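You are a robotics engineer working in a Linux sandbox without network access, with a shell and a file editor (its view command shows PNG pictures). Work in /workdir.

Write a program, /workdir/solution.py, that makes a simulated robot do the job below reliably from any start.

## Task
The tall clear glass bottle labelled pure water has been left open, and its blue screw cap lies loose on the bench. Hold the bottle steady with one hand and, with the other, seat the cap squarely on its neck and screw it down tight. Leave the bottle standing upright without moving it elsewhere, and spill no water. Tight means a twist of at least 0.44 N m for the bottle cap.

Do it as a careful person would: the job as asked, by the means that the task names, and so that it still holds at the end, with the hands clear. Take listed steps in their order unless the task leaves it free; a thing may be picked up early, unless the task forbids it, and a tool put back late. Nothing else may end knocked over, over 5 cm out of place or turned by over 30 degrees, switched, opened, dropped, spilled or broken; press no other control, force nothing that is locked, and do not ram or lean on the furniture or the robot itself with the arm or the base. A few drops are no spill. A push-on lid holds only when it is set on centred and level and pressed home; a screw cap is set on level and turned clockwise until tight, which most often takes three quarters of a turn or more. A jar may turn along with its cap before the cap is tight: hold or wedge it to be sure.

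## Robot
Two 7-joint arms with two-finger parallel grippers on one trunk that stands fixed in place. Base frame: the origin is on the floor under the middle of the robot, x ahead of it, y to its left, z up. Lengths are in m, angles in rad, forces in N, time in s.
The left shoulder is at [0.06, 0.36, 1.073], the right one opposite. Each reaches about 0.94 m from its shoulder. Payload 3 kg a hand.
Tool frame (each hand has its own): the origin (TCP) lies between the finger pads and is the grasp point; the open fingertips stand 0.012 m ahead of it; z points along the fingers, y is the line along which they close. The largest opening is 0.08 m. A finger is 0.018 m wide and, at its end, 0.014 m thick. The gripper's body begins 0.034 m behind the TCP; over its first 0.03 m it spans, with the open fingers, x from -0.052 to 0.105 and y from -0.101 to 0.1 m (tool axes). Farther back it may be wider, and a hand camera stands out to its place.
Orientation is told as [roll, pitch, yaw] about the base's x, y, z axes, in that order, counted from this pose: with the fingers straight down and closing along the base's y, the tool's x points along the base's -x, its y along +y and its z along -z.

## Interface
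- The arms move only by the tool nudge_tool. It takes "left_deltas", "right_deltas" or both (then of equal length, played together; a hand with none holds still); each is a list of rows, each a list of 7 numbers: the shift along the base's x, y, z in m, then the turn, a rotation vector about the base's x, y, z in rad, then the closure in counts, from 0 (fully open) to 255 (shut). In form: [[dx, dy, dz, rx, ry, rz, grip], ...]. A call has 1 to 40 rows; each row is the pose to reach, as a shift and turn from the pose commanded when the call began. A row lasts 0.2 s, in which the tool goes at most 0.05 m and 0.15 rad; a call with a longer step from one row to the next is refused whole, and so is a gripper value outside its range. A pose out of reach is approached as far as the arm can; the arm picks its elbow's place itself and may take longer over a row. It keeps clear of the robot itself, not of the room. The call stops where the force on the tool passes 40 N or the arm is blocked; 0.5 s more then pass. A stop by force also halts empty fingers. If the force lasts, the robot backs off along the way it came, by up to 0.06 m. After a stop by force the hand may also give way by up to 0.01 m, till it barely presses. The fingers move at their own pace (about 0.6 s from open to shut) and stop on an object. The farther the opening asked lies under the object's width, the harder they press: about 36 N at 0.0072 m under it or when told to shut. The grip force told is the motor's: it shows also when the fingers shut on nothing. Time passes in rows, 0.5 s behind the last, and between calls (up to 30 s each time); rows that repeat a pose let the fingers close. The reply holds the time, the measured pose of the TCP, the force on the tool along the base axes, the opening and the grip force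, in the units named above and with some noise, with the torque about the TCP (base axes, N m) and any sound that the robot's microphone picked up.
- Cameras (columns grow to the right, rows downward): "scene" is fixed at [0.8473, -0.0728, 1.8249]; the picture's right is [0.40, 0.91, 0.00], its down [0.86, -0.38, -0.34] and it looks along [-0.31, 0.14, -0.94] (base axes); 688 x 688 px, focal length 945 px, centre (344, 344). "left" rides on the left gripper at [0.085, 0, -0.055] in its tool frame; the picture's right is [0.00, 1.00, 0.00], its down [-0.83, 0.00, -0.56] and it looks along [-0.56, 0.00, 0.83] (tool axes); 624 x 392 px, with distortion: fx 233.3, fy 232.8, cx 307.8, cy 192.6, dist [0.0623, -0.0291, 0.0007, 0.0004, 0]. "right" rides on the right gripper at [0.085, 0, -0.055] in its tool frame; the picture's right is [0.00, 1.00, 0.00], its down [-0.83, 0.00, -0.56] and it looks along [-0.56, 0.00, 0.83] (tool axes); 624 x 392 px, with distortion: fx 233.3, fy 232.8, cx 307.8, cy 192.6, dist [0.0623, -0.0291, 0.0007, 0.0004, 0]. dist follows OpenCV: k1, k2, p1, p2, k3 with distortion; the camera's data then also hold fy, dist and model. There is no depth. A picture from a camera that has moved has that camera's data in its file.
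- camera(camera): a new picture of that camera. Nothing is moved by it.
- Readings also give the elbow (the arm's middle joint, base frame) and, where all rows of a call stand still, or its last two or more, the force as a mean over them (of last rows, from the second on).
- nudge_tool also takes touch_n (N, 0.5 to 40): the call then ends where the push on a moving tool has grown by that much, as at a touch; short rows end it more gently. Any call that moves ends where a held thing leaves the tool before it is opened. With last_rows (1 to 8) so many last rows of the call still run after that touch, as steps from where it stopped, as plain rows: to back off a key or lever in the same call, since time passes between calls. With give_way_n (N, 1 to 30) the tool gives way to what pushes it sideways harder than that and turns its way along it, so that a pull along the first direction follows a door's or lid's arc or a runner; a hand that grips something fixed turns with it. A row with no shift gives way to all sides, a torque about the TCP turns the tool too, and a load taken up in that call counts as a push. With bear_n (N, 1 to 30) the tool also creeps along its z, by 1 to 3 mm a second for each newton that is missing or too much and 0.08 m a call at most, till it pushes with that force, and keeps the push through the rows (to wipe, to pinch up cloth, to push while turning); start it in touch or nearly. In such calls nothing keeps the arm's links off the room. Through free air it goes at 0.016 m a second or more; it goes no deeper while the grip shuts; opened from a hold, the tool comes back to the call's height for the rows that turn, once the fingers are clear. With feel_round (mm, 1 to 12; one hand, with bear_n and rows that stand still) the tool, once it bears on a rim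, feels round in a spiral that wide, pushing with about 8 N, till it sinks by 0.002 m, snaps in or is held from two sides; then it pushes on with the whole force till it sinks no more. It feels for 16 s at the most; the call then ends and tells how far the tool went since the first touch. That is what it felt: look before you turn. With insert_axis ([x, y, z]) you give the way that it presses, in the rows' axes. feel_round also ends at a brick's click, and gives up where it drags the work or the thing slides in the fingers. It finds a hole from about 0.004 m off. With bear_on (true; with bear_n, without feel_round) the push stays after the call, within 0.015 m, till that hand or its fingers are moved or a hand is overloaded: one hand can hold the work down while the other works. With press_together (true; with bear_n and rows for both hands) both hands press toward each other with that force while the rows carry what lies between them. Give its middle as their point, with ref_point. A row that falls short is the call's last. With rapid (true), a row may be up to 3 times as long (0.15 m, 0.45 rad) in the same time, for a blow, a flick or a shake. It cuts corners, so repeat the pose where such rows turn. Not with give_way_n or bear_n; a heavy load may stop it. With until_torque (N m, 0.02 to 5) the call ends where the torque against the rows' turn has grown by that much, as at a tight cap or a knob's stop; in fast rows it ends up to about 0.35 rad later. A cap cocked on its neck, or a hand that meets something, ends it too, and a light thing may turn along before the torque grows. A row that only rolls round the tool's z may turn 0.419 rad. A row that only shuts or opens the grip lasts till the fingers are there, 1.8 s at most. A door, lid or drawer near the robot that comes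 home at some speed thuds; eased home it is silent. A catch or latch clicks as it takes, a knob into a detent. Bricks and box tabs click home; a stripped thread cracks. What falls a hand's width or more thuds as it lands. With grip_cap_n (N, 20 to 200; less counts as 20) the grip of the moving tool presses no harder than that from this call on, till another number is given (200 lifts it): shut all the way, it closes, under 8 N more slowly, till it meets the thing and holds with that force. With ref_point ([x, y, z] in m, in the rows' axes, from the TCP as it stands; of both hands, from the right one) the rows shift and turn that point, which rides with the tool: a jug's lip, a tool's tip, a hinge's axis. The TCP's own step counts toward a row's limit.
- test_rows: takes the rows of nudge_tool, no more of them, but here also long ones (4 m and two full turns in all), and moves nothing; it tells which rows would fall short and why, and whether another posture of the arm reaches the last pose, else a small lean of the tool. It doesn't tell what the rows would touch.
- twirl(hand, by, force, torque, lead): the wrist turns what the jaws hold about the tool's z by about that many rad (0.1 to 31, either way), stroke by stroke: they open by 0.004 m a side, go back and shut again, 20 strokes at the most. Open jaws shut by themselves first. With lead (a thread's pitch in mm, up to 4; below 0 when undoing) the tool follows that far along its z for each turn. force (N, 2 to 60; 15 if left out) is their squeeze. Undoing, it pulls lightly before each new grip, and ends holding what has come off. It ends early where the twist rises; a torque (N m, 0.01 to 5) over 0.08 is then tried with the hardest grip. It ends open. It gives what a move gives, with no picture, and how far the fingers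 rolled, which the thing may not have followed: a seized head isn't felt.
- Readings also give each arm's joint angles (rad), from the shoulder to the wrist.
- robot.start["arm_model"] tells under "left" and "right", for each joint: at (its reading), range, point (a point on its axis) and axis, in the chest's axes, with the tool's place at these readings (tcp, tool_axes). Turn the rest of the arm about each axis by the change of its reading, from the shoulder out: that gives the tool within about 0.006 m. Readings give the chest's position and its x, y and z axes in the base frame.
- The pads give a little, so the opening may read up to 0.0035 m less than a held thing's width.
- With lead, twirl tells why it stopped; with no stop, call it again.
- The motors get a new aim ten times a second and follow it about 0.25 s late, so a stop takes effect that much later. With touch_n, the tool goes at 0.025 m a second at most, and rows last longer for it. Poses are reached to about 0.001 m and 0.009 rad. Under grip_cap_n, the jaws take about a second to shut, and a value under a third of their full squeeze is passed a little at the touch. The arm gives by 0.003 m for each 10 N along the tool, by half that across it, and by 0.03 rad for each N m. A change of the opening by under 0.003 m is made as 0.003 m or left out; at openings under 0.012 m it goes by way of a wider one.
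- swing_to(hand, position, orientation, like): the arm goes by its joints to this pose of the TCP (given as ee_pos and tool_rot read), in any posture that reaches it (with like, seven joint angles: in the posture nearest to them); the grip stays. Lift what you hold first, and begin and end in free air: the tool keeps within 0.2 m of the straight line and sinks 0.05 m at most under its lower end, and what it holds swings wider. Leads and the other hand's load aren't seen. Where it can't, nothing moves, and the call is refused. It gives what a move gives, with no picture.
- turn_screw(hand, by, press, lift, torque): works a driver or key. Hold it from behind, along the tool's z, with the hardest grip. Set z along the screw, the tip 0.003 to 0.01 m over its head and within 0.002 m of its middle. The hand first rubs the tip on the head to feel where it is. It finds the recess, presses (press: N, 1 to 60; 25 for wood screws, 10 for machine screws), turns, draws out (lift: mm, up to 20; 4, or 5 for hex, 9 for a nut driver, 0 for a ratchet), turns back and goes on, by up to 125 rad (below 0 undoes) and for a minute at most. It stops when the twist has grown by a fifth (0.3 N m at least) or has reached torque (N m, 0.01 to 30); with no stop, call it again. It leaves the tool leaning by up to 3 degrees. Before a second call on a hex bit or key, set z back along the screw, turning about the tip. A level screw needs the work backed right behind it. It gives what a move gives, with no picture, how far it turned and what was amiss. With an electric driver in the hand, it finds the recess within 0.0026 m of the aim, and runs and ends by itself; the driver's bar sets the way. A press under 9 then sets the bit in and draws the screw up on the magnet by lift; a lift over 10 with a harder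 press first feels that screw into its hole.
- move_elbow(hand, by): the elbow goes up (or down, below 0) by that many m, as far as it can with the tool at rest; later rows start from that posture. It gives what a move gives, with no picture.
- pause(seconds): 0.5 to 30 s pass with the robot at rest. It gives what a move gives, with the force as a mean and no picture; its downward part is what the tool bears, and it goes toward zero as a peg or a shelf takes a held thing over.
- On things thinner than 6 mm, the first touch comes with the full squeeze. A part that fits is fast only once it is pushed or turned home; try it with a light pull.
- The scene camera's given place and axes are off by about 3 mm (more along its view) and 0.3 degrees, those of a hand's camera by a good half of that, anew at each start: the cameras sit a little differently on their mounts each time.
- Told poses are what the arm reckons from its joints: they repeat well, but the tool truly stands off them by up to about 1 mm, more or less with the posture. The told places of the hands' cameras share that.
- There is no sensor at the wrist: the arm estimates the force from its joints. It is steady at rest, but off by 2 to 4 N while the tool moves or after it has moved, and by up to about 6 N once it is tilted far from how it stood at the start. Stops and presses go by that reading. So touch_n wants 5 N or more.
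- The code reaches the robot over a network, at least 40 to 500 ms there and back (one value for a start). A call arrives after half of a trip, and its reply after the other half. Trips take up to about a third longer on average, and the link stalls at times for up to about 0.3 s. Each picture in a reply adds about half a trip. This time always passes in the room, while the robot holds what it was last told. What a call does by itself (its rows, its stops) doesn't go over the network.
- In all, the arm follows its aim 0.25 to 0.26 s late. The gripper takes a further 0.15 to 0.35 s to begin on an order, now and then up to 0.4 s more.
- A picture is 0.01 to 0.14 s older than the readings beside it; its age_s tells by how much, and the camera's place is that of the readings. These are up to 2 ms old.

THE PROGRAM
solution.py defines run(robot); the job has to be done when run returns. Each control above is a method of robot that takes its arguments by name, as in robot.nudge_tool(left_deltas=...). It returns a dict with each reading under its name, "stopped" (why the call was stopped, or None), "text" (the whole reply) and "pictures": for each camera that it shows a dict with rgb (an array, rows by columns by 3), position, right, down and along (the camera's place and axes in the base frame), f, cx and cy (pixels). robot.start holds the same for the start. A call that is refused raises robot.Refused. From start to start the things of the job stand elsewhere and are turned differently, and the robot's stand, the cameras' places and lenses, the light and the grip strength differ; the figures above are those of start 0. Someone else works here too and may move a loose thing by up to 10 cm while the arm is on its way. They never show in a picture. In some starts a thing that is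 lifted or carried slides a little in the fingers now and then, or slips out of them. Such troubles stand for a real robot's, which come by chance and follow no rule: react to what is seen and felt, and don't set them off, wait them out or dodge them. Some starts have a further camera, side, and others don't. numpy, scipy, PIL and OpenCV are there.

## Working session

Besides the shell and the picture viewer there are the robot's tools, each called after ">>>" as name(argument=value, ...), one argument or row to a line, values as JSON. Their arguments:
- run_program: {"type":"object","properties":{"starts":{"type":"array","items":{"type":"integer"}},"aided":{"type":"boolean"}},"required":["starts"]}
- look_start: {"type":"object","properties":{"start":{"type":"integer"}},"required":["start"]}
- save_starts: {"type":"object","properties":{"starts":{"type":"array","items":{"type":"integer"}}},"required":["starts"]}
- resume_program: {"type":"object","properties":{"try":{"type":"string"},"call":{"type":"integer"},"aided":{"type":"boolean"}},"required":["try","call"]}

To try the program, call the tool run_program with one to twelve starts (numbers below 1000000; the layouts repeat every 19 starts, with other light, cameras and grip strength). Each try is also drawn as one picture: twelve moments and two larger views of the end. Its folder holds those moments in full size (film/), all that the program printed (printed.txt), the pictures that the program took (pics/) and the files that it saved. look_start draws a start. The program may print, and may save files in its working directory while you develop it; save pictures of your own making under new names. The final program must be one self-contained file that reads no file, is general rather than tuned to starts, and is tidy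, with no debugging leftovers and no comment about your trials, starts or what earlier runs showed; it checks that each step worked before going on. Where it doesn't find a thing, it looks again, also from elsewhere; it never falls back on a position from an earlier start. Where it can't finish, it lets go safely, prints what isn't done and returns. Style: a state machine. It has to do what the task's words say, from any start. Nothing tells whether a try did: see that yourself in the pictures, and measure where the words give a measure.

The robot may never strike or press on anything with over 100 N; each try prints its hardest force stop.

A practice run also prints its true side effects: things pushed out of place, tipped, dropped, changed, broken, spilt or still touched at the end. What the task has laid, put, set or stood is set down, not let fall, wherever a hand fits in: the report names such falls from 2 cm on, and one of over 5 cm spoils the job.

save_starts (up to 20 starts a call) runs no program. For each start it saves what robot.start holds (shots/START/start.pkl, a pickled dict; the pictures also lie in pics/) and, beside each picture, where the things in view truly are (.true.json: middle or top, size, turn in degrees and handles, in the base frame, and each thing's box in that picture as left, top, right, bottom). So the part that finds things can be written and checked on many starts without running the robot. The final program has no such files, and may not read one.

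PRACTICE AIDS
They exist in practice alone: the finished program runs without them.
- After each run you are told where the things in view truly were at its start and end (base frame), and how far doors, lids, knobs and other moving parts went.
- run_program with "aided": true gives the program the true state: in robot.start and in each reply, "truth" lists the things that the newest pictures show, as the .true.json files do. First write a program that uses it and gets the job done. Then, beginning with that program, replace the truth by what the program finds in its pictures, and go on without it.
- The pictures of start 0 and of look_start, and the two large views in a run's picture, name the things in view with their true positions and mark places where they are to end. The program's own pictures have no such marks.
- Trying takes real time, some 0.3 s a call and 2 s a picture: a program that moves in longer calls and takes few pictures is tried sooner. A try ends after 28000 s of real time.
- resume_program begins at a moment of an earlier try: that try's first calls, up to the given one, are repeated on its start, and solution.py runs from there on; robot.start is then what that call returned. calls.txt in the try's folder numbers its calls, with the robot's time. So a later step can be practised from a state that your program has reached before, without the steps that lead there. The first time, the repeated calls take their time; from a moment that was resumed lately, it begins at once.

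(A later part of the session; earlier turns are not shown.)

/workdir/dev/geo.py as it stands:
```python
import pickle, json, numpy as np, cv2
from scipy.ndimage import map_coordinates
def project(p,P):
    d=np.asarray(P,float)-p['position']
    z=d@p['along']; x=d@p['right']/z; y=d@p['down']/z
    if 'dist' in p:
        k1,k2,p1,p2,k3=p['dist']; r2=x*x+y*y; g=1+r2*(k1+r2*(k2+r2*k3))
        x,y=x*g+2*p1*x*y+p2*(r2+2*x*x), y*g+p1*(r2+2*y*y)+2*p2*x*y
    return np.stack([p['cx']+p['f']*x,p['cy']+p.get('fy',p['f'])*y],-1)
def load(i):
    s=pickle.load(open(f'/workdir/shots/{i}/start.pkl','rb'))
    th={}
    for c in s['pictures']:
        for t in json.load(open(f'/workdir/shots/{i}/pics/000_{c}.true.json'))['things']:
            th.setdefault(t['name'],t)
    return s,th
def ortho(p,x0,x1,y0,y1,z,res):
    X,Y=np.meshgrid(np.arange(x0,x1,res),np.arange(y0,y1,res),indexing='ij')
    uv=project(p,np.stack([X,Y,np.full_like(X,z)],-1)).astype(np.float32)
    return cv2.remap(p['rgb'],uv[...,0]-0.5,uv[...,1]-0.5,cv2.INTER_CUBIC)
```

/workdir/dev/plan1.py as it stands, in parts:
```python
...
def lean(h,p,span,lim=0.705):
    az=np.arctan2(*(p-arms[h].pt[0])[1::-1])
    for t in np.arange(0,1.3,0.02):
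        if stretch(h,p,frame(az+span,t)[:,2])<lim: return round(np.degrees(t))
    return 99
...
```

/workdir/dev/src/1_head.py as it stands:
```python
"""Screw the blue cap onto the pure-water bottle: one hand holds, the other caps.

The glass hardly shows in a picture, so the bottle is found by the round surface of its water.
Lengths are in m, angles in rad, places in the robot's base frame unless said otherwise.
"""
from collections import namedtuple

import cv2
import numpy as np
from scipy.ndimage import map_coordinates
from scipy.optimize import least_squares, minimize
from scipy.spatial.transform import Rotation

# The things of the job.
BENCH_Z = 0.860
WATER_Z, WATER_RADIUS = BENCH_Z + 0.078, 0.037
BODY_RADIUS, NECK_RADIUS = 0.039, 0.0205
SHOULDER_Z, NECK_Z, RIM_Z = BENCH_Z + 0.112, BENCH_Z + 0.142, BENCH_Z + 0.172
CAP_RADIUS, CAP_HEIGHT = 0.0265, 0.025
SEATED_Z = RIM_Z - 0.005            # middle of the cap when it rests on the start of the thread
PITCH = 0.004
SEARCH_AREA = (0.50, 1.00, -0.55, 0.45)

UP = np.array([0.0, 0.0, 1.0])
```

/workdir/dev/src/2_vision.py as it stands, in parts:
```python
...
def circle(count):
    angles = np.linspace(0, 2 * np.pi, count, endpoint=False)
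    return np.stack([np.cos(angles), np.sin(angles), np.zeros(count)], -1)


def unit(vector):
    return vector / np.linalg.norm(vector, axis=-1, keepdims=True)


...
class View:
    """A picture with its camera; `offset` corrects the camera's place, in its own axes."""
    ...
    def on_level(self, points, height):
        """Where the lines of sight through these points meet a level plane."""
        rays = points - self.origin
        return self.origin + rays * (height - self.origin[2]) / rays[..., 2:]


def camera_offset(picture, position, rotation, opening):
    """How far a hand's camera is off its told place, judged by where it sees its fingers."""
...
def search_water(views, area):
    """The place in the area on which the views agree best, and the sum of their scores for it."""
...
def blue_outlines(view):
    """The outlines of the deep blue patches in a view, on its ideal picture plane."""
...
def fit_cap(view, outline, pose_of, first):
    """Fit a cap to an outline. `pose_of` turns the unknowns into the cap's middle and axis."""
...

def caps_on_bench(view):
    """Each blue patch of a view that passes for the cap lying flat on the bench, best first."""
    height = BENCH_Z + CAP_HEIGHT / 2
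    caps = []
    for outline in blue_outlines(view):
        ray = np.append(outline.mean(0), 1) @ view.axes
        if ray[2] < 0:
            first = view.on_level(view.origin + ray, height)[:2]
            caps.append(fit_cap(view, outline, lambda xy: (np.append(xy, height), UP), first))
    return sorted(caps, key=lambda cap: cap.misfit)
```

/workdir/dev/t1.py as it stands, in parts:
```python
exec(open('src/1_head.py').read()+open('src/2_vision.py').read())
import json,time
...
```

```bash
cd /workdir/dev; cat > src/3_planning.py <<'E'


# ---------------------------------------------------------------------------- planning

DOWNWARD = np.diag([-1.0, 1.0, -1.0])
HOLD_Z = BENCH_Z + 0.065            # height of the holding hand's TCP
TRANSIT_Z = RIM_Z + 0.055           # height of the TCP at which the cap passes over the bottle
HOVER_Z = RIM_Z + CAP_HEIGHT / 2 + 0.008
HOLD_BACK, SWING_Z = 0.11, RIM_Z + 0.16
LEANS = np.arange(0, 0.55, 0.045)
STRETCH = 0.705                     # from shoulder to wrist, with a little to spare

# Balls (x, y, z, radius) that cover a gripper, in tool axes: palm, fingers, box, camera, flange.
HAND_BALLS = np.array(
    [[0, y, z, 0.028] for y in np.linspace(-0.075, 0.075, 6) for z in (-0.060, -0.088)]
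    + [[0, side * y, z, r] for side in (-1, 1) for y, z, r in ((0.040, 0.002, 0.011), (0.046, -0.018, 0.013))]
    + [[-0.036, 0, -0.062, 0.023], [0.050, 0, -0.070, 0.016], [0.093, 0, -0.067, 0.021]]
    + [[0, 0, z, 0.048] for z in (-0.125, -0.165, -0.207)])

Pose = namedtuple("Pose", "position axes")
Stroke = namedtuple("Stroke", "lean first last")
Plan = namedtuple("Plan", "cost capper holder hold_azimuth hold_first pick_azimuth first_stroke next_stroke")


def at(place, height):
    return np.array([place[0], place[1], height])


def level_distance(one, other):
    return np.linalg.norm(one[:2] - other[:2])


def turn_between(first, second):
    return Rotation.from_matrix(second.axes @ first.axes.T).as_rotvec()


def between(first, second, shares):
    turn = turn_between(first, second)
    return [Pose(first.position + share * (second.position - first.position),
                 Rotation.from_rotvec(share * turn).as_matrix() @ first.axes) for share in shares]


def shifted(pose, shift):
    return Pose(pose.position + shift, pose.axes)


def tool_axes(azimuth, lean):
    """A tool with level jaws that points down, leaning by `lean` toward `azimuth`."""
    return Rotation.from_euler("yz", [-lean, azimuth]).as_matrix() @ DOWNWARD


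def cap_pose(centre, azimuth, lean):
    """The grip on a level cap, with the fingertips just above its lower edge."""
    tips = 0.012 * np.cos(lean) + 0.009 * np.sin(lean)
    return Pose(centre + UP * (tips + 0.004 - CAP_HEIGHT / 2), tool_axes(azimuth, lean))


def hold_pose(bottle, azimuth, back=0.0, height=HOLD_Z):
    """The grip on the bottle's side, camera up, with the palm just short of the glass."""
    axes = tool_axes(azimuth, np.pi / 2) * [-1, -1, 1]
    return Pose(at(bottle, height) - (0.010 + back) * axes[:, 2], axes)


def bottle_balls(bottle):
    return np.array([[*at(bottle, z), BODY_RADIUS] for z in np.arange(BENCH_Z + 0.01, SHOULDER_Z, 0.014)]
                    + [[*at(bottle, RIM_Z - 0.013), NECK_RADIUS + 0.004]])


def gap(balls, others):
    distances = np.linalg.norm(balls[:, None, :3] - others[:, :3], axis=-1)
    return (distances - balls[:, 3:] - others[:, 3]).min()


class Arm:
    """The reach and the bulk of one arm."""

    def __init__(self, name, readings):
        self.name = name
        self.inward = -1 if name == "left" else 1
        self.shoulder = (np.array(readings["chest position"])
                         + np.array(readings["arm_model"][name]["point"][0]) @ np.array(readings["chest axes"]))

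    def bearing(self, place):
        return np.arctan2(place[1] - self.shoulder[1], place[0] - self.shoulder[0])

    def wrist(self, pose):
        along = pose.axes[:, 2]
        flange = pose.position - 0.207 * along
        back = self.shoulder - flange
        return flange + 0.088 * unit(back - (back @ along) * along)

    def stretch(self, pose):
        return np.linalg.norm(self.wrist(pose) - self.shoulder)

    def balls(self, pose):
        wrist = self.wrist(pose)
        forearm = wrist + np.outer(np.arange(0, 0.3, 0.05), unit(self.shoulder - wrist))
        centres = np.vstack([pose.position + HAND_BALLS[:, :3] @ pose.axes.T, forearm])
        return np.column_stack([centres, np.append(HAND_BALLS[:, 3], np.full(len(forearm), 0.06))])

    def over(self, place, azimuth, lean, height=TRANSIT_Z):
        """A pose above a place, leaning further if the reach calls for it."""
        for more in np.arange(0, 0.5, 0.03):
            pose = Pose(at(place, height), tool_axes(azimuth, lean + more))
            if self.stretch(pose) < STRETCH:
                break
        return pose

    def passes(self, waypoints, obstacles, margin):
        poses = [pose for leg in zip(waypoints, waypoints[1:]) for pose in between(*leg, np.linspace(0, 1, 6))]
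        return all(gap(self.balls(pose), obstacles) > margin for pose in poses)

    def hold_azimuth(self, bottle):
        """From where to take the bottle: a little from the arm's own side, to leave room for the other."""
        azimuths = [self.bearing(bottle) + self.inward * aside for aside in (0.45, 0.4, 0.35, 0.3)]
        for limit in (STRETCH, STRETCH + 0.015):
            within = [azimuth for azimuth in azimuths if self.stretch(hold_pose(bottle, azimuth)) < limit]
            for azimuth in within:
                if azimuth == azimuths[-1] or (limit == STRETCH and abs(azimuth) < 0.95):
                    return azimuth
        return None

    def stroke(self, bottle, lean, holder_balls):
        """The widest clockwise sweep round the neck that is in reach and clear of the holding hand."""
        best, first = Stroke(lean, 0.0, 0.0), None
        for azimuth in self.bearing(bottle) + np.linspace(1.1, -1.1, 23):
            if (self.stretch(cap_pose(at(bottle, HOVER_Z), azimuth, lean)) > STRETCH
                    or gap(self.balls(cap_pose(at(bottle, SEATED_Z - PITCH), azimuth, lean)), holder_balls) < 0.004):
                first = None
                continue
            first = azimuth if first is None else first
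            if first - azimuth > best.first - best.last:
                best = Stroke(lean, first, azimuth)
        return best

    def bench_grip(self, centre, lean, bottle):
        """The azimuth from which to take or leave a cap, and its cost, or None."""
        options, obstacles = [], bottle_balls(bottle)
        for aside in np.linspace(-1.6, 1.6, 33):
            azimuth = self.bearing(centre) + aside
            pose = cap_pose(centre, azimuth, lean)
            if self.stretch(shifted(pose, 0.02 * UP)) < STRETCH:
                balls = self.balls(pose)
                low = balls[balls[:, 2] - balls[:, 3] < BENCH_Z + 0.1]
                overhang = max((low[:, 0] + low[:, 3]).max() - centre[0] - 0.04, 0)
                options.append((0.1 * abs(aside) + 2 * overhang, azimuth, pose))
        for cost, azimuth, pose in sorted(options, key=lambda option: option[0]):
            if gap(self.balls(pose), obstacles) > 0.008 and self.passes(
                    [self.over(centre, azimuth, lean), pose], obstacles, 0.008):
                return azimuth, cost
        return None


def plans_for(capper, holder, bottle, cap, hold_azimuth):
    """The ways to do the job with these roles. The cap is picked and seated with one and the same lean."""
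    holder_balls = holder.balls(hold_pose(bottle, hold_azimuth))
    strokes = [capper.stroke(bottle, lean, holder_balls) for lean in LEANS]
    next_stroke = max(strokes, key=lambda stroke: min(stroke.first - stroke.last, 1.3) - stroke.lean)
    for stroke in strokes:
        if stroke.first - stroke.last < 0.35:
            continue
        if cap[2] > RIM_Z - CAP_HEIGHT:
            yield Plan(stroke.lean, capper, holder, hold_azimuth, True, stroke.first, stroke, next_stroke)
            continue
        grip = capper.bench_grip(cap, stroke.lean, bottle)
        if grip is None:
            continue
        azimuth, cost = grip
        carry = [cap_pose(cap, azimuth, stroke.lean), capper.over(cap, azimuth, stroke.lean),
                 capper.over(bottle, stroke.first, stroke.lean)]
        approach = [hold_pose(bottle, hold_azimuth, HOLD_BACK), hold_pose(bottle, hold_azimuth)]
        hold_first = (capper.passes(carry, holder_balls, 0.02)
                      and holder.passes(approach, np.array([[*cap, CAP_RADIUS + 0.003]]), 0.01))
        cost += stroke.lean + 0.15 * (not hold_first) + 0.1 * max(1 - (stroke.first - stroke.last), 0)
        yield Plan(cost, capper, holder, hold_azimuth, hold_first, azimuth, stroke, next_stroke)


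def best_plan(arms, bottle, cap):
    plans = []
    for capper, holder in (arms, arms[::-1]):
        hold_azimuth = holder.hold_azimuth(bottle)
        if hold_azimuth is not None:
            plans += plans_for(capper, holder, bottle, cap, hold_azimuth)
    return min(plans, key=lambda plan: plan.cost, default=None)
E
cat > t2.py <<'E'
exec(''.join(open(f'src/{f}.py').read() for f in('1_head','2_vision','3_planning')))
import time
from geo import load
np.set_printoptions(precision=3,suppress=True,linewidth=200)
caps={4:(.79,.1),9:(.79,.05),12:(.79,.1),17:(.74,.05)}
for i in range(19):
    s,th=load(i); b=np.array(th['pure water bottle']['centre']); c=th.get('bottle cap',{}).get('centre') or (*caps[i],0)
    c=at(c,0.8725); arms=[Arm(h,s) for h in('left','right')]
    t=time.time(); p=best_plan(arms,b,c); t=time.time()-t
    if p is None: print(i,b,c,None); continue
    d=np.degrees
    print(i,b[:2],c[:2],'capper',p.capper.name,'cost %.2f hold az %.0f str %.3f'%(p.cost,d(p.hold_azimuth),p.holder.stretch(hold_pose(b,p.hold_azimuth))),'first' if p.hold_first else 'later','pick %.0f'%d(p.pick_azimuth),d(np.array(p.first_stroke)).round(),d(np.array(p.next_stroke)).round(),'%.2fs'%t)
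E
python t2.py
```

```text
0 [ 0.69  -0.054] [0.79 0.1 ] capper left cost 0.03 hold az 52 str 0.484 first pick -20 [  0.  30. -96.] [  0.  30. -96.] 0.24s
1 [ 0.738 -0.126] [0.74 0.05] capper right cost 0.24 hold az -53 str 0.613 later pick 25 [  3.  82. -44.] [  0.  82. -44.] 0.19s
2 [ 0.707 -0.257] [0.74 0.05] capper right cost 0.24 hold az -61 str 0.672 later pick 25 [  3.  72. -54.] [  0.  72. -54.] 0.14s
3 [ 0.683 -0.195] [0.74 0.1 ] capper left cost 0.36 hold az 41 str 0.429 first pick -21 [ 21. -13. -70.] [ 26.  -2. -82.] 0.17s
4 [ 0.8   -0.008] [0.79 0.1 ] capper left cost 0.48 hold az 51 str 0.600 later pick -25 [ 18.   2. -55.] [ 21.  14. -67.] 0.11s
5 [ 0.656 -0.19 ] [0.74 0.05] capper right cost 0.24 hold az -60 str 0.591 later pick 25 [  3.  79. -47.] [  0.  79. -47.] 0.21s
6 [ 0.775 -0.153] [0.79 0.1 ] capper right cost 0.57 hold az -53 str 0.658 later pick 26 [ 23.  79. -47.] [  0.  79. -47.] 0.10s
7 [ 0.725 -0.259] [0.74 0.05] capper right cost 0.24 hold az -60 str 0.687 later pick 25 [  3.  72. -54.] [  0.  72. -54.] 0.12s
8 [ 0.7   -0.114] [0.79 0.15] capper left cost 0.19 hold az 47 str 0.469 first pick -16 [ 10.   4. -77.] [ 10.   4. -77.] 0.16s
9 [ 0.723 -0.128] [0.79 0.05] capper left cost 0.32 hold az 45 str 0.486 first pick -23 [ 15. -19. -54.] [ 21.   4. -76.] 0.12s
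10 [ 0.708 -0.077] [0.74 0.15] capper left cost 0.11 hold az 49 str 0.490 first pick -17 [  5.   6. -74.] [  5.   6. -74.] 0.14s
11 [ 0.667 -0.178] [0.74 0.1 ] capper left cost 0.25 hold az 42 str 0.419 first pick -21 [ 13. -19. -64.] [ 15.  -1. -82.] 0.12s
12 [ 0.774 -0.151] [0.79 0.1 ] capper right cost 0.57 hold az -53 str 0.656 later pick 26 [ 23.  79. -47.] [  0.  79. -47.] 0.06s
13 [ 0.752 -0.158] [0.79 0.1 ] capper left cost 0.54 hold az 42 str 0.504 first pick -20 [ 28. -20. -54.] [ 31.  -8. -65.] 0.08s
14 [ 0.699 -0.173] [0.79 0.1 ] capper left cost 0.35 hold az 42 str 0.450 first pick -20 [ 18. -23. -57.] [ 23.   0. -80.] 0.14s
15 [ 0.818 -0.186] [0.79 0.1 ] capper right cost 0.57 hold az -53 str 0.712 later pick 26 [ 23.  76. -50.] [  5.  70. -44.] 0.07s
16 [ 0.793 -0.167] [0.79 0.1 ] capper right cost 0.57 hold az -53 str 0.681 later pick 26 [ 23.  78. -48.] [  0.  78. -48.] 0.06s
17 [ 0.749 -0.123] [0.74 0.05] capper right cost 0.24 hold az -52 str 0.620 later pick 25 [  3.  82. -44.] [  0.  82. -44.] 0.11s
18 [ 0.691 -0.206] [0.79 0.05] capper right cost 0.44 hold az -59 str 0.627 later pick 24 [ 15.  77. -49.] [  0.  77. -49.] 0.09s
```

```bash
cd /workdir/dev; python - <<'E'
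import re
p='src/3_planning.py'; s=open(p).read()
old=s[s.index("                options.append((0.1 * abs(aside)"):s.index("def plans_for")]
new='''                crowding = max(0.03 - gap(balls, obstacles), 0)
                options.append((0.1 * abs(aside) + 2 * overhang + 5 * crowding, azimuth, pose))
        for cost, azimuth, pose in sorted(options, key=lambda option: option[0]):
            if self.passes([self.over(centre, azimuth, lean), pose], obstacles, 0.008):
                return azimuth, cost
        return None


'''
open(p,'w').write(s.replace(old,new))
E
python t2.py | sed -n '2p;5p;10p;18p'
cat > src/4_hand.py <<'E'


# ---------------------------------------------------------------------------- moving

OPEN, ROUND_CAP, LOOSE, SHUT = 0, 30, 58, 255
ROW_SHIFT, ROW_TURN = 0.04, 0.13


class Setback(Exception):
    """A step did not work out."""


class Hand(Arm):
    """One arm with its gripper and camera. `aim` is the pose last commanded."""

    def __init__(self, robot, name, readings):
        super().__init__(name, readings)
        self.robot, self.readings = robot, readings
        self.aim = self.home = self.pose
        self.home_joints = self.reading("joint angles")
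        self.closure = OPEN
        self.offsets = []

    def reading(self, key):
        return self.readings[f"{self.name}_{key}"]

    @property
    def pose(self):
        return Pose(np.array(self.reading("ee_pos")),
                    Rotation.from_euler("xyz", self.reading("tool_rot")).as_matrix() @ DOWNWARD)

    @property
    def twist(self):
        return self.reading("moment")[2]

    def grips(self, radius):
        return self.closure == SHUT and abs(self.reading("grip_width") - 2 * radius) < 0.005

    def call(self, control, **arguments):
        try:
            reply = getattr(self.robot, control)(**arguments)
        except self.robot.Refused as refusal:
            raise Setback(f"the {self.name} arm refused: {refusal}") from None
        self.readings.update(reply)
        return reply

    def view_of(self, picture):
        offset = camera_offset(picture, *self.pose, self.reading("grip_width"))
        if offset is not None:
            self.offsets.append(offset)
        return View(picture, np.median(self.offsets, axis=0) if self.offsets else np.zeros(3))

    def look(self):
        return self.view_of(self.call("camera", camera=self.name)["pictures"][self.name])

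    def follow(self, poses, **options):
        """Pass through the poses, one a row. Tells why the hand stopped early, if it did."""
        for first in range(0, len(poses), 40):
            part = poses[first:first + 40]
            rows = [[*(pose.position - self.aim.position).tolist(), *turn_between(self.aim, pose).tolist(),
                     self.closure] for pose in part]
            stopped = self.call("nudge_tool", **{f"{self.name}_deltas": rows}, **options)["stopped"]
            astray = np.linalg.norm(self.pose.position - part[-1].position) > 0.004
            self.aim = self.pose if stopped or astray else part[-1]
            if stopped:
                return stopped
        return None

    def line_to(self, goal, shift=ROW_SHIFT, turn=ROW_TURN):
        """Rows that ease off toward the goal and end at rest."""
        work = max(np.linalg.norm(goal.position - self.aim.position) / shift,
                   np.linalg.norm(turn_between(self.aim, goal)) / turn)
        times = np.linspace(0, 1, int(1.5 * work) + 3)[1:]
        return between(self.aim, goal, 3 * times ** 2 - 2 * times ** 3)

    def move(self, *waypoints, shift=ROW_SHIFT):
        for goal in waypoints:
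            stopped = self.follow(self.line_to(goal, shift))
            if stopped:
                raise Setback(f"the {self.name} hand was stopped: {stopped}")
        if np.linalg.norm(self.pose.position - waypoints[-1].position) > 0.012:
            raise Setback(f"the {self.name} hand fell short of its goal")

    def settle(self, goal):
        """Move to a goal in free air and take out what error is left."""
        self.move(goal, shift=0.025)
        if np.linalg.norm(self.pose.position - goal.position) > 0.0005:
            self.aim = Pose(self.pose.position, self.aim.axes)
            self.move(goal)

    def feel(self, goal, force=6.0):
        """Creep toward a goal until something is touched; a touch counts once it is felt twice."""
        touch = None
        for _ in range(5):
            count = int(np.linalg.norm(goal.position - self.aim.position) / 0.003) + 1
            if not self.follow(between(self.aim, goal, np.arange(1, count + 1) / count), touch_n=force):
                return False
            if touch is not None and np.linalg.norm(self.pose.position - touch) < 0.0015:
                break
            touch = self.pose.position
        return True

    def set_jaws(self, closure):
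        self.closure = closure
        self.follow([self.aim])

    def swing(self, goal, joints):
        orientation = Rotation.from_matrix(goal.axes @ DOWNWARD).as_euler("xyz")
        stopped = self.call("swing_to", hand=self.name, position=goal.position.tolist(),
                            orientation=orientation.tolist(), like=list(joints))["stopped"]
        self.aim = self.pose
        if stopped:
            raise Setback(f"the {self.name} arm was stopped: {stopped}")

    def wrist_up_joints(self, place):
        """A posture that keeps the wrist above a level hand, and so off the bench."""
        return [float(self.inward * self.bearing(place)) - 0.6, 0.85, 0.5, 1.7, 2.5, 0.75, 0.0]
E
cat > src/5_job.py <<'E'


# ---------------------------------------------------------------------------- the job

TIGHT, FIRST_TWIST = 0.70, 0.25     # N m: the twist aimed at, and the one from which to go gently
MOST_SETBACKS = 8
LOOKOUTS = ((0.58, 0.14, 1.24), (0.66, 0.30, 1.18), (0.60, 0.00, 1.16))


class State(Enum):
    SURVEY, PLAN, RELAY, HOLD, PICK, SEAT, SCREW, RELEASE, VERIFY, RECOVER, GIVE_UP, DONE = range(12)


class Job:
    def __init__(self, robot):
        self.robot = robot
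        readings = dict(robot.start)
        self.hands = [Hand(robot, name, readings) for name in ("left", "right")]
        self.pictures = robot.start["pictures"]
        self.bottle = self.cap = self.plan = None
        self.in_hand = None             # the cap's middle in the capper's tool axes
        self.cap_on_neck = False

    def run(self):
        state, setbacks = State.SURVEY, 0
        while state is not State.DONE:
            try:
                state = getattr(self, "do_" + state.name.lower())()
            except Setback as setback:
                print(f"{state.name}: {setback}")
                setbacks += 1
                if state is State.GIVE_UP:
                    break
                state = State.RECOVER if setbacks < MOST_SETBACKS else State.GIVE_UP

    # -- looking

    def all_views(self):
        hands = {hand.name: hand for hand in self.hands}
        pictures, self.pictures = self.pictures, dict.fromkeys(self.pictures)
        views = {}
        for name, picture in pictures.items():
            picture = picture or self.hands[0].call("camera", camera=name)["pictures"][name]
            views[name] = hands[name].view_of(picture) if name in hands else View(picture)
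        return views

    def find_bottle(self, views):
        place, score = search_water(views.values(), SEARCH_AREA)
        fits = [fit_water(views[hand.name], place) for hand in self.hands]
        centre, seen = max(fits, key=lambda fit: fit[1])
        if score < 1.1:
            return None
        return centre if seen > 0.7 else place

    def find_cap(self, views):
        for height in (BENCH_Z + CAP_HEIGHT / 2, SEATED_Z):
            caps = [cap for view in views.values() for cap in caps_at(view, height)
                    if cap.misfit < 0.02 and in_area(cap.centre)
                    and (height < SEATED_Z or level_distance(cap.centre, self.bottle) < 0.02)]
            if caps:
                return min(caps, key=lambda cap: cap.misfit).centre
        return None

    def sight_bottle(self, hand, radius):
        """Where a hand's camera sees the bottle, near its last known place."""
        view = hand.look()
        x, y = self.bottle[:2]
        place, _ = search_water([view], (x - radius, x + radius, y - radius, y + radius))
        centre, seen = fit_water(view, place)
        return centre if seen > 0.6 else None

    def sight_cap(self, hand):
        caps = [cap for cap in caps_at(hand.look(), self.cap[2])
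                if cap.misfit < 0.02 and level_distance(cap.centre, self.cap) < 0.15]
        return caps[0].centre if caps else None

    def sight_held_cap(self, view):
        hand = self.plan.capper
        if not hand.grips(CAP_RADIUS):
            raise Setback("the cap has slipped out of the fingers")
        cap = cap_in_hand(view, hand.pose)
        if cap is None:
            raise Setback("the cap doesn't sit well in the fingers")
        self.in_hand = (cap.centre - hand.pose.position) @ hand.pose.axes * [1, 0, 1]
        return cap

    def held_cap_centre(self):
        pose = self.plan.capper.pose
        return pose.position + pose.axes @ self.in_hand

    # -- states

    def do_survey(self):
        lookouts = [(hand, np.array(place) * [1, -hand.inward, 1]) for place in LOOKOUTS for hand in self.hands]
        for hand, place in [(None, None)] + lookouts:
            if hand:
                hand.move(hand.over(place, hand.bearing(place), 0, place[2]))
            views = self.all_views()
            if hand:
                hand.move(hand.home)
            self.bottle = self.find_bottle(views)
            self.cap = None if self.bottle is None else self.find_cap(views)
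            if self.cap is not None:
                return State.PLAN
        raise Setback("the bottle is not to be seen" if self.bottle is None else "the cap is not to be seen")

    def do_plan(self):
        self.plan = best_plan(self.hands, self.bottle, self.cap)
        if self.plan is None:
            return State.RELAY
        return State.HOLD if self.plan.hold_first else State.PICK

    def do_relay(self):
        raise Setback("no way")

    def do_hold(self):
        hand, azimuth = self.plan.holder, self.plan.hold_azimuth
        hand.set_jaws(OPEN)
        hand.swing(hold_pose(self.bottle, azimuth, HOLD_BACK, SWING_Z), hand.wrist_up_joints(self.bottle))
        for back, height, slack in ((HOLD_BACK, RIM_Z + 0.08, 0.02), (HOLD_BACK, HOLD_Z, 0.015), (0.045, HOLD_Z, 0.008)):
            hand.move(hold_pose(self.bottle, azimuth, back, height))
            seen = self.sight_bottle(hand, 0.025)
            if seen is None or level_distance(seen, self.bottle) > slack:
                raise Setback("the bottle isn't where it was")
            self.bottle = seen
        hand.settle(hold_pose(self.bottle, azimuth, 0.022))
        if hand.feel(hold_pose(self.bottle, azimuth)):
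            raise Setback("the holding hand met something")
        hand.set_jaws(SHUT)
        seen = self.sight_bottle(hand, 0.01)
        if seen is None or not hand.grips(BODY_RADIUS):
            raise Setback("the bottle isn't in the grip")
        position, axes = hand.pose
        self.bottle = seen - ((seen - position) @ axes[:, 1]) * axes[:, 1]
        return State.SEAT if self.plan.capper.closure == SHUT else State.PICK

    def take_cap(self, hand, azimuth, lean):
        hand.set_jaws(ROUND_CAP)
        for above, slack in ((None, 0.015), (0.045, 0.008), (0.0, 0.004)):
            grip = cap_pose(self.cap, azimuth, lean)
            if above is None:
                hand.move(hand.over(self.cap, azimuth, lean))
            elif above:
                hand.move(shifted(grip, above * UP))
            elif hand.feel(grip, 8):
                raise Setback("the hand met something on its way to the cap")
            seen = self.sight_cap(hand)
            if seen is None or level_distance(seen, self.cap) > slack:
                raise Setback("the cap isn't where it was")
            self.cap = seen
        hand.set_jaws(SHUT)
        if not hand.grips(CAP_RADIUS):
            raise Setback("the fingers missed the cap")
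        self.in_hand = (self.cap - hand.pose.position) @ hand.pose.axes * [1, 0, 1]

    def do_pick(self):
        plan = self.plan
        hand, stroke = plan.capper, plan.first_stroke
        self.take_cap(hand, plan.pick_azimuth, stroke.lean)
        hand.move(hand.over(self.cap, plan.pick_azimuth, stroke.lean))
        if plan.holder.closure == SHUT:
            return State.SEAT
        hand.move(hand.over(self.bottle - [0, 0.08 * hand.inward, 0], stroke.first, stroke.lean))
        return State.HOLD

    def do_seat(self):
        hand, stroke = self.plan.capper, self.plan.first_stroke
        axes = tool_axes(stroke.first, stroke.lean)

        def carrying(place, height):
            return Pose(at(place, height) - axes @ self.in_hand, axes)

        hand.move(hand.over(self.bottle, stroke.first, stroke.lean))
        for aside in np.vstack([np.zeros(3), 0.003 * circle(4)]):
            neck = self.bottle + aside
            hand.move(carrying(neck, HOVER_Z))
            view = hand.look()
            self.sight_held_cap(view)
            fit_water(view, self.bottle)
            hand.settle(carrying(neck, HOVER_Z - 0.003))
            touched = hand.feel(carrying(neck, SEATED_Z - 0.008))
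            self.sight_held_cap(hand.look())
            if touched and self.held_cap_centre()[2] < SEATED_Z + 0.005:
                self.cap_on_neck = True
                return State.SCREW
        raise Setback("the cap doesn't go onto the neck")

    def turn_cap(self, angle, per_row, **options):
        """Turn the held cap clockwise about its axis and follow the thread. Tells how far the hand turned."""
        hand, before = self.plan.capper, self.plan.capper.pose
        position, axes = hand.aim
        centre = position + axes @ self.in_hand
        poses = []
        for part in np.linspace(0, angle, int(abs(angle) / per_row) + 2)[1:]:
            turn = Rotation.from_rotvec(-part * UP).as_matrix()
            poses.append(Pose(centre + turn @ (position - centre) - UP * PITCH * part / (2 * np.pi), turn @ axes))
        hand.follow(poses, **options)
        if not hand.grips(CAP_RADIUS):
            raise Setback("the cap has slipped out of the fingers")
        return -turn_between(before, hand.pose)[2]

    def regrip(self, stroke, azimuth, lean):
        hand = self.plan.capper
        centre = self.held_cap_centre()
        hand.set_jaws(LOOSE)
        count = int((abs(stroke.first - azimuth) + abs(stroke.lean - lean)) / 0.1) + 2
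        hand.follow([cap_pose(centre, *way) for way in np.linspace((azimuth, lean), (stroke.first, stroke.lean), count)])
        hand.set_jaws(SHUT)
        self.in_hand = (centre - hand.pose.position) @ hand.pose.axes * [1, 0, 1]

    def do_screw(self):
        plan = self.plan
        capper, holder, stroke = plan.capper, plan.holder, plan.first_stroke
        slack = capper.twist - holder.twist
        azimuth, turned, gently = stroke.first, 0.0, False
        while turned < 5 * np.pi:
            room = azimuth - stroke.last
            if room < 0.05:
                self.regrip(plan.next_stroke, azimuth, stroke.lean)
                stroke = plan.next_stroke
                azimuth = stroke.first
                continue
            step = self.turn_cap(0.04, 0.04) if gently else self.turn_cap(room, 0.08, until_torque=0.35)
            azimuth, turned = azimuth - step, turned + step
            twist = (capper.twist - holder.twist - slack) / 2
            gently = twist > FIRST_TWIST
            if twist > TIGHT:
                self.cap = self.held_cap_centre()
                return State.RELEASE
        raise Setback("the cap doesn't get tight")

    def let_go(self):
        capper, holder = self.plan.capper, self.plan.holder
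        capper.set_jaws(ROUND_CAP)
        capper.move(shifted(capper.aim, 0.035 * UP))
        holder.set_jaws(OPEN)
        azimuth = self.plan.hold_azimuth
        holder.move(shifted(holder.aim, -0.04 * holder.aim.axes[:, 2]), shift=0.012)
        holder.move(hold_pose(self.bottle, azimuth, HOLD_BACK, HOLD_Z + 0.05))

    def do_release(self):
        self.let_go()
        return State.VERIFY

    def do_verify(self):
        for hand in self.hands:
            hand.look()
        self.plan.capper.move(shifted(self.plan.capper.aim, [-0.05, -0.08 * self.plan.capper.inward, 0.06]))
        return State.DONE

    def do_recover(self):
        return State.DONE

    def do_give_up(self):
        return State.DONE


def run(robot):
    Job(robot).run()
E
python - <<'E'
p='src/2_vision.py'; s=open(p).read()
old=s[s.index("def caps_on_bench"):]
new='''def caps_at(view, height):
    """Each blue patch of a view taken for a level cap with its middle at this height, best first."""
    caps = []
    for outline in blue_outlines(view):
        ray = np.append(outline.mean(0), 1) @ view.axes
        if ray[2] * (height - view.origin[2]) > 0:
            first = view.on_level(view.origin + ray, height)[:2]
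            caps.append(fit_cap(view, outline, lambda xy: (np.append(xy, height), UP), first))
    return sorted(caps, key=lambda cap: cap.misfit)


def cap_in_hand(view, pose):
    """The cap between a hand's fingers, or None."""
    outlines = blue_outlines(view)
    if not outlines:
        return None
    cap = fit_cap(view, max(outlines, key=len), lambda centre: (centre, UP), pose.position)
    return cap if cap.misfit < 0.02 and np.linalg.norm(cap.centre - pose.position) < 0.02 else None


def in_area(place):
    return SEARCH_AREA[0] < place[0] < SEARCH_AREA[1] and SEARCH_AREA[2] < place[1] < SEARCH_AREA[3]
'''
open(p,'w').write(s.replace(old,new))
p='src/1_head.py'; s=open(p).read()
open(p,'w').write(s.replace("from collections import namedtuple\n","from collections import namedtuple\nfrom enum import Enum\n"))
E
cat > log.py <<'E'


# ======== development logging (not part of the final file)
import pickle, warnings, json
warnings.simplefilter("ignore")
np.set_printoptions(precision=4, suppress=True, linewidth=220)
_LOG = []
_call = Hand.call
def _truth(r):
    return {t['name']: t for t in r.get('truth') or [] if t['name'] in ('bottle cap', 'pure water bottle')}
def _logged(self, control, **a):
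    r = _call(self, control, **a)
    T = _truth(r); rd = self.readings
    tt = ' '.join(f"{k[-3:]}{t['centre']}y{t['yaw']:.0f}t{t['tilt']}" for k, t in T.items())
    if control == 'camera':
        print('   cam', a['camera'], tt)
        _LOG.append(dict(cam=a['camera'], truth=T, read={k: v for k, v in rd.items() if k.startswith(('left_', 'right_'))}, state=_STATE[0], pic={k: v for k, v in r['pictures'][a['camera']].items() if k != 'rgb'}, png=cv2.imencode('.png', np.asarray(r['pictures'][a['camera']]['rgb']))[1]))
    else:
        h = self.name; o = 'left' if h == 'right' else 'right'
        extra = [l[:170] for l in r['text'].split('\n') if not l.startswith(('left_', 'right_', 'chest', 't:', 'left joints', 'right joints'))]
        opt = {k: v for k, v in a.items() if k in ('touch_n', 'until_torque', 'bear_n')}
        print(f"   {rd['t']:6.1f} {h[0]} {control[:5]}{len(a.get(h + '_deltas', []))} {opt or ''} p{rd[h + '_ee_pos']} r{rd[h + '_tool_rot']} F{rd[h + '_wrist_force']} Mz {rd[h + '_moment'][2]}/{rd[o + '_moment'][2]} w{rd[h + '_grip_width']} {tt} {extra or ''}" + (f" q{rd[h + '_joint angles']}" if control == 'swing_to' or rd[h + '_grip_force'] > 20 and len(a.get(h + '_deltas', [])) == 1 else ''))
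    return r
Hand.call = _logged
_STATE = ['']
def _wrap(name):
    f = getattr(Job, name)
    def g(self, *a):
        if name.startswith('do_'):
            _STATE[0] = name; print('==', name)
        r = f(self, *a)
        if name == 'do_plan' and self.plan:
            p = self.plan; d = np.degrees
            print('   plan', self.bottle, self.cap, 'capper', p.capper.name, 'hold az %.0f' % d(p.hold_azimuth), p.hold_first, 'pick %.0f' % d(p.pick_azimuth), d(np.array(p.first_stroke)).round(), d(np.array(p.next_stroke)).round())
        if not name.startswith('do_'): print('     ', name, r, self.in_hand if name == 'sight_held_cap' else '')
        return r
    setattr(Job, name, g)
for _n in list(vars(Job)):
    if _n.startswith(('do_', 'sight_', 'find_')): _wrap(_n)
_fw = fit_water
def fit_water(*a):
    r = _fw(*a); print('      water', r[0], round(r[1], 2)); return r
def run(robot):
    print('truth', {k: t['centre'] for k, t in _truth(robot.start).items()})
    try:
        Job(robot).run()
    finally:
        pickle.dump(_LOG, open('log.pkl', 'wb'))
E
cat > mk.sh <<'E'
#!/bin/bash
cd /workdir/dev
if [ "$1" = final ]; then cat src/[1-5]_*.py > ../solution.py; else cat src/[1-5]_*.py log.py "$@" > ../solution.py; fi
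python -m py_compile ../solution.py && rm -rf ../__pycache__
E
chmod +x mk.sh; ./mk.sh
```

```text
1 [ 0.738 -0.126] [0.74 0.05] capper right cost 0.24 hold az -53 str 0.613 later pick 25 [  3.  82. -44.] [  0.  82. -44.] 0.22s
4 [ 0.8   -0.008] [0.79 0.1 ] capper left cost 0.40 hold az 51 str 0.600 first pick -43 [ 18.   2. -55.] [ 21.  14. -67.] 0.16s
9 [ 0.723 -0.128] [0.79 0.05] capper left cost 0.32 hold az 45 str 0.486 first pick -23 [ 15. -19. -54.] [ 21.   4. -76.] 0.21s
17 [ 0.749 -0.123] [0.74 0.05] capper right cost 0.24 hold az -52 str 0.620 later pick 25 [  3.  82. -44.] [  0.  82. -44.] 0.28s
```

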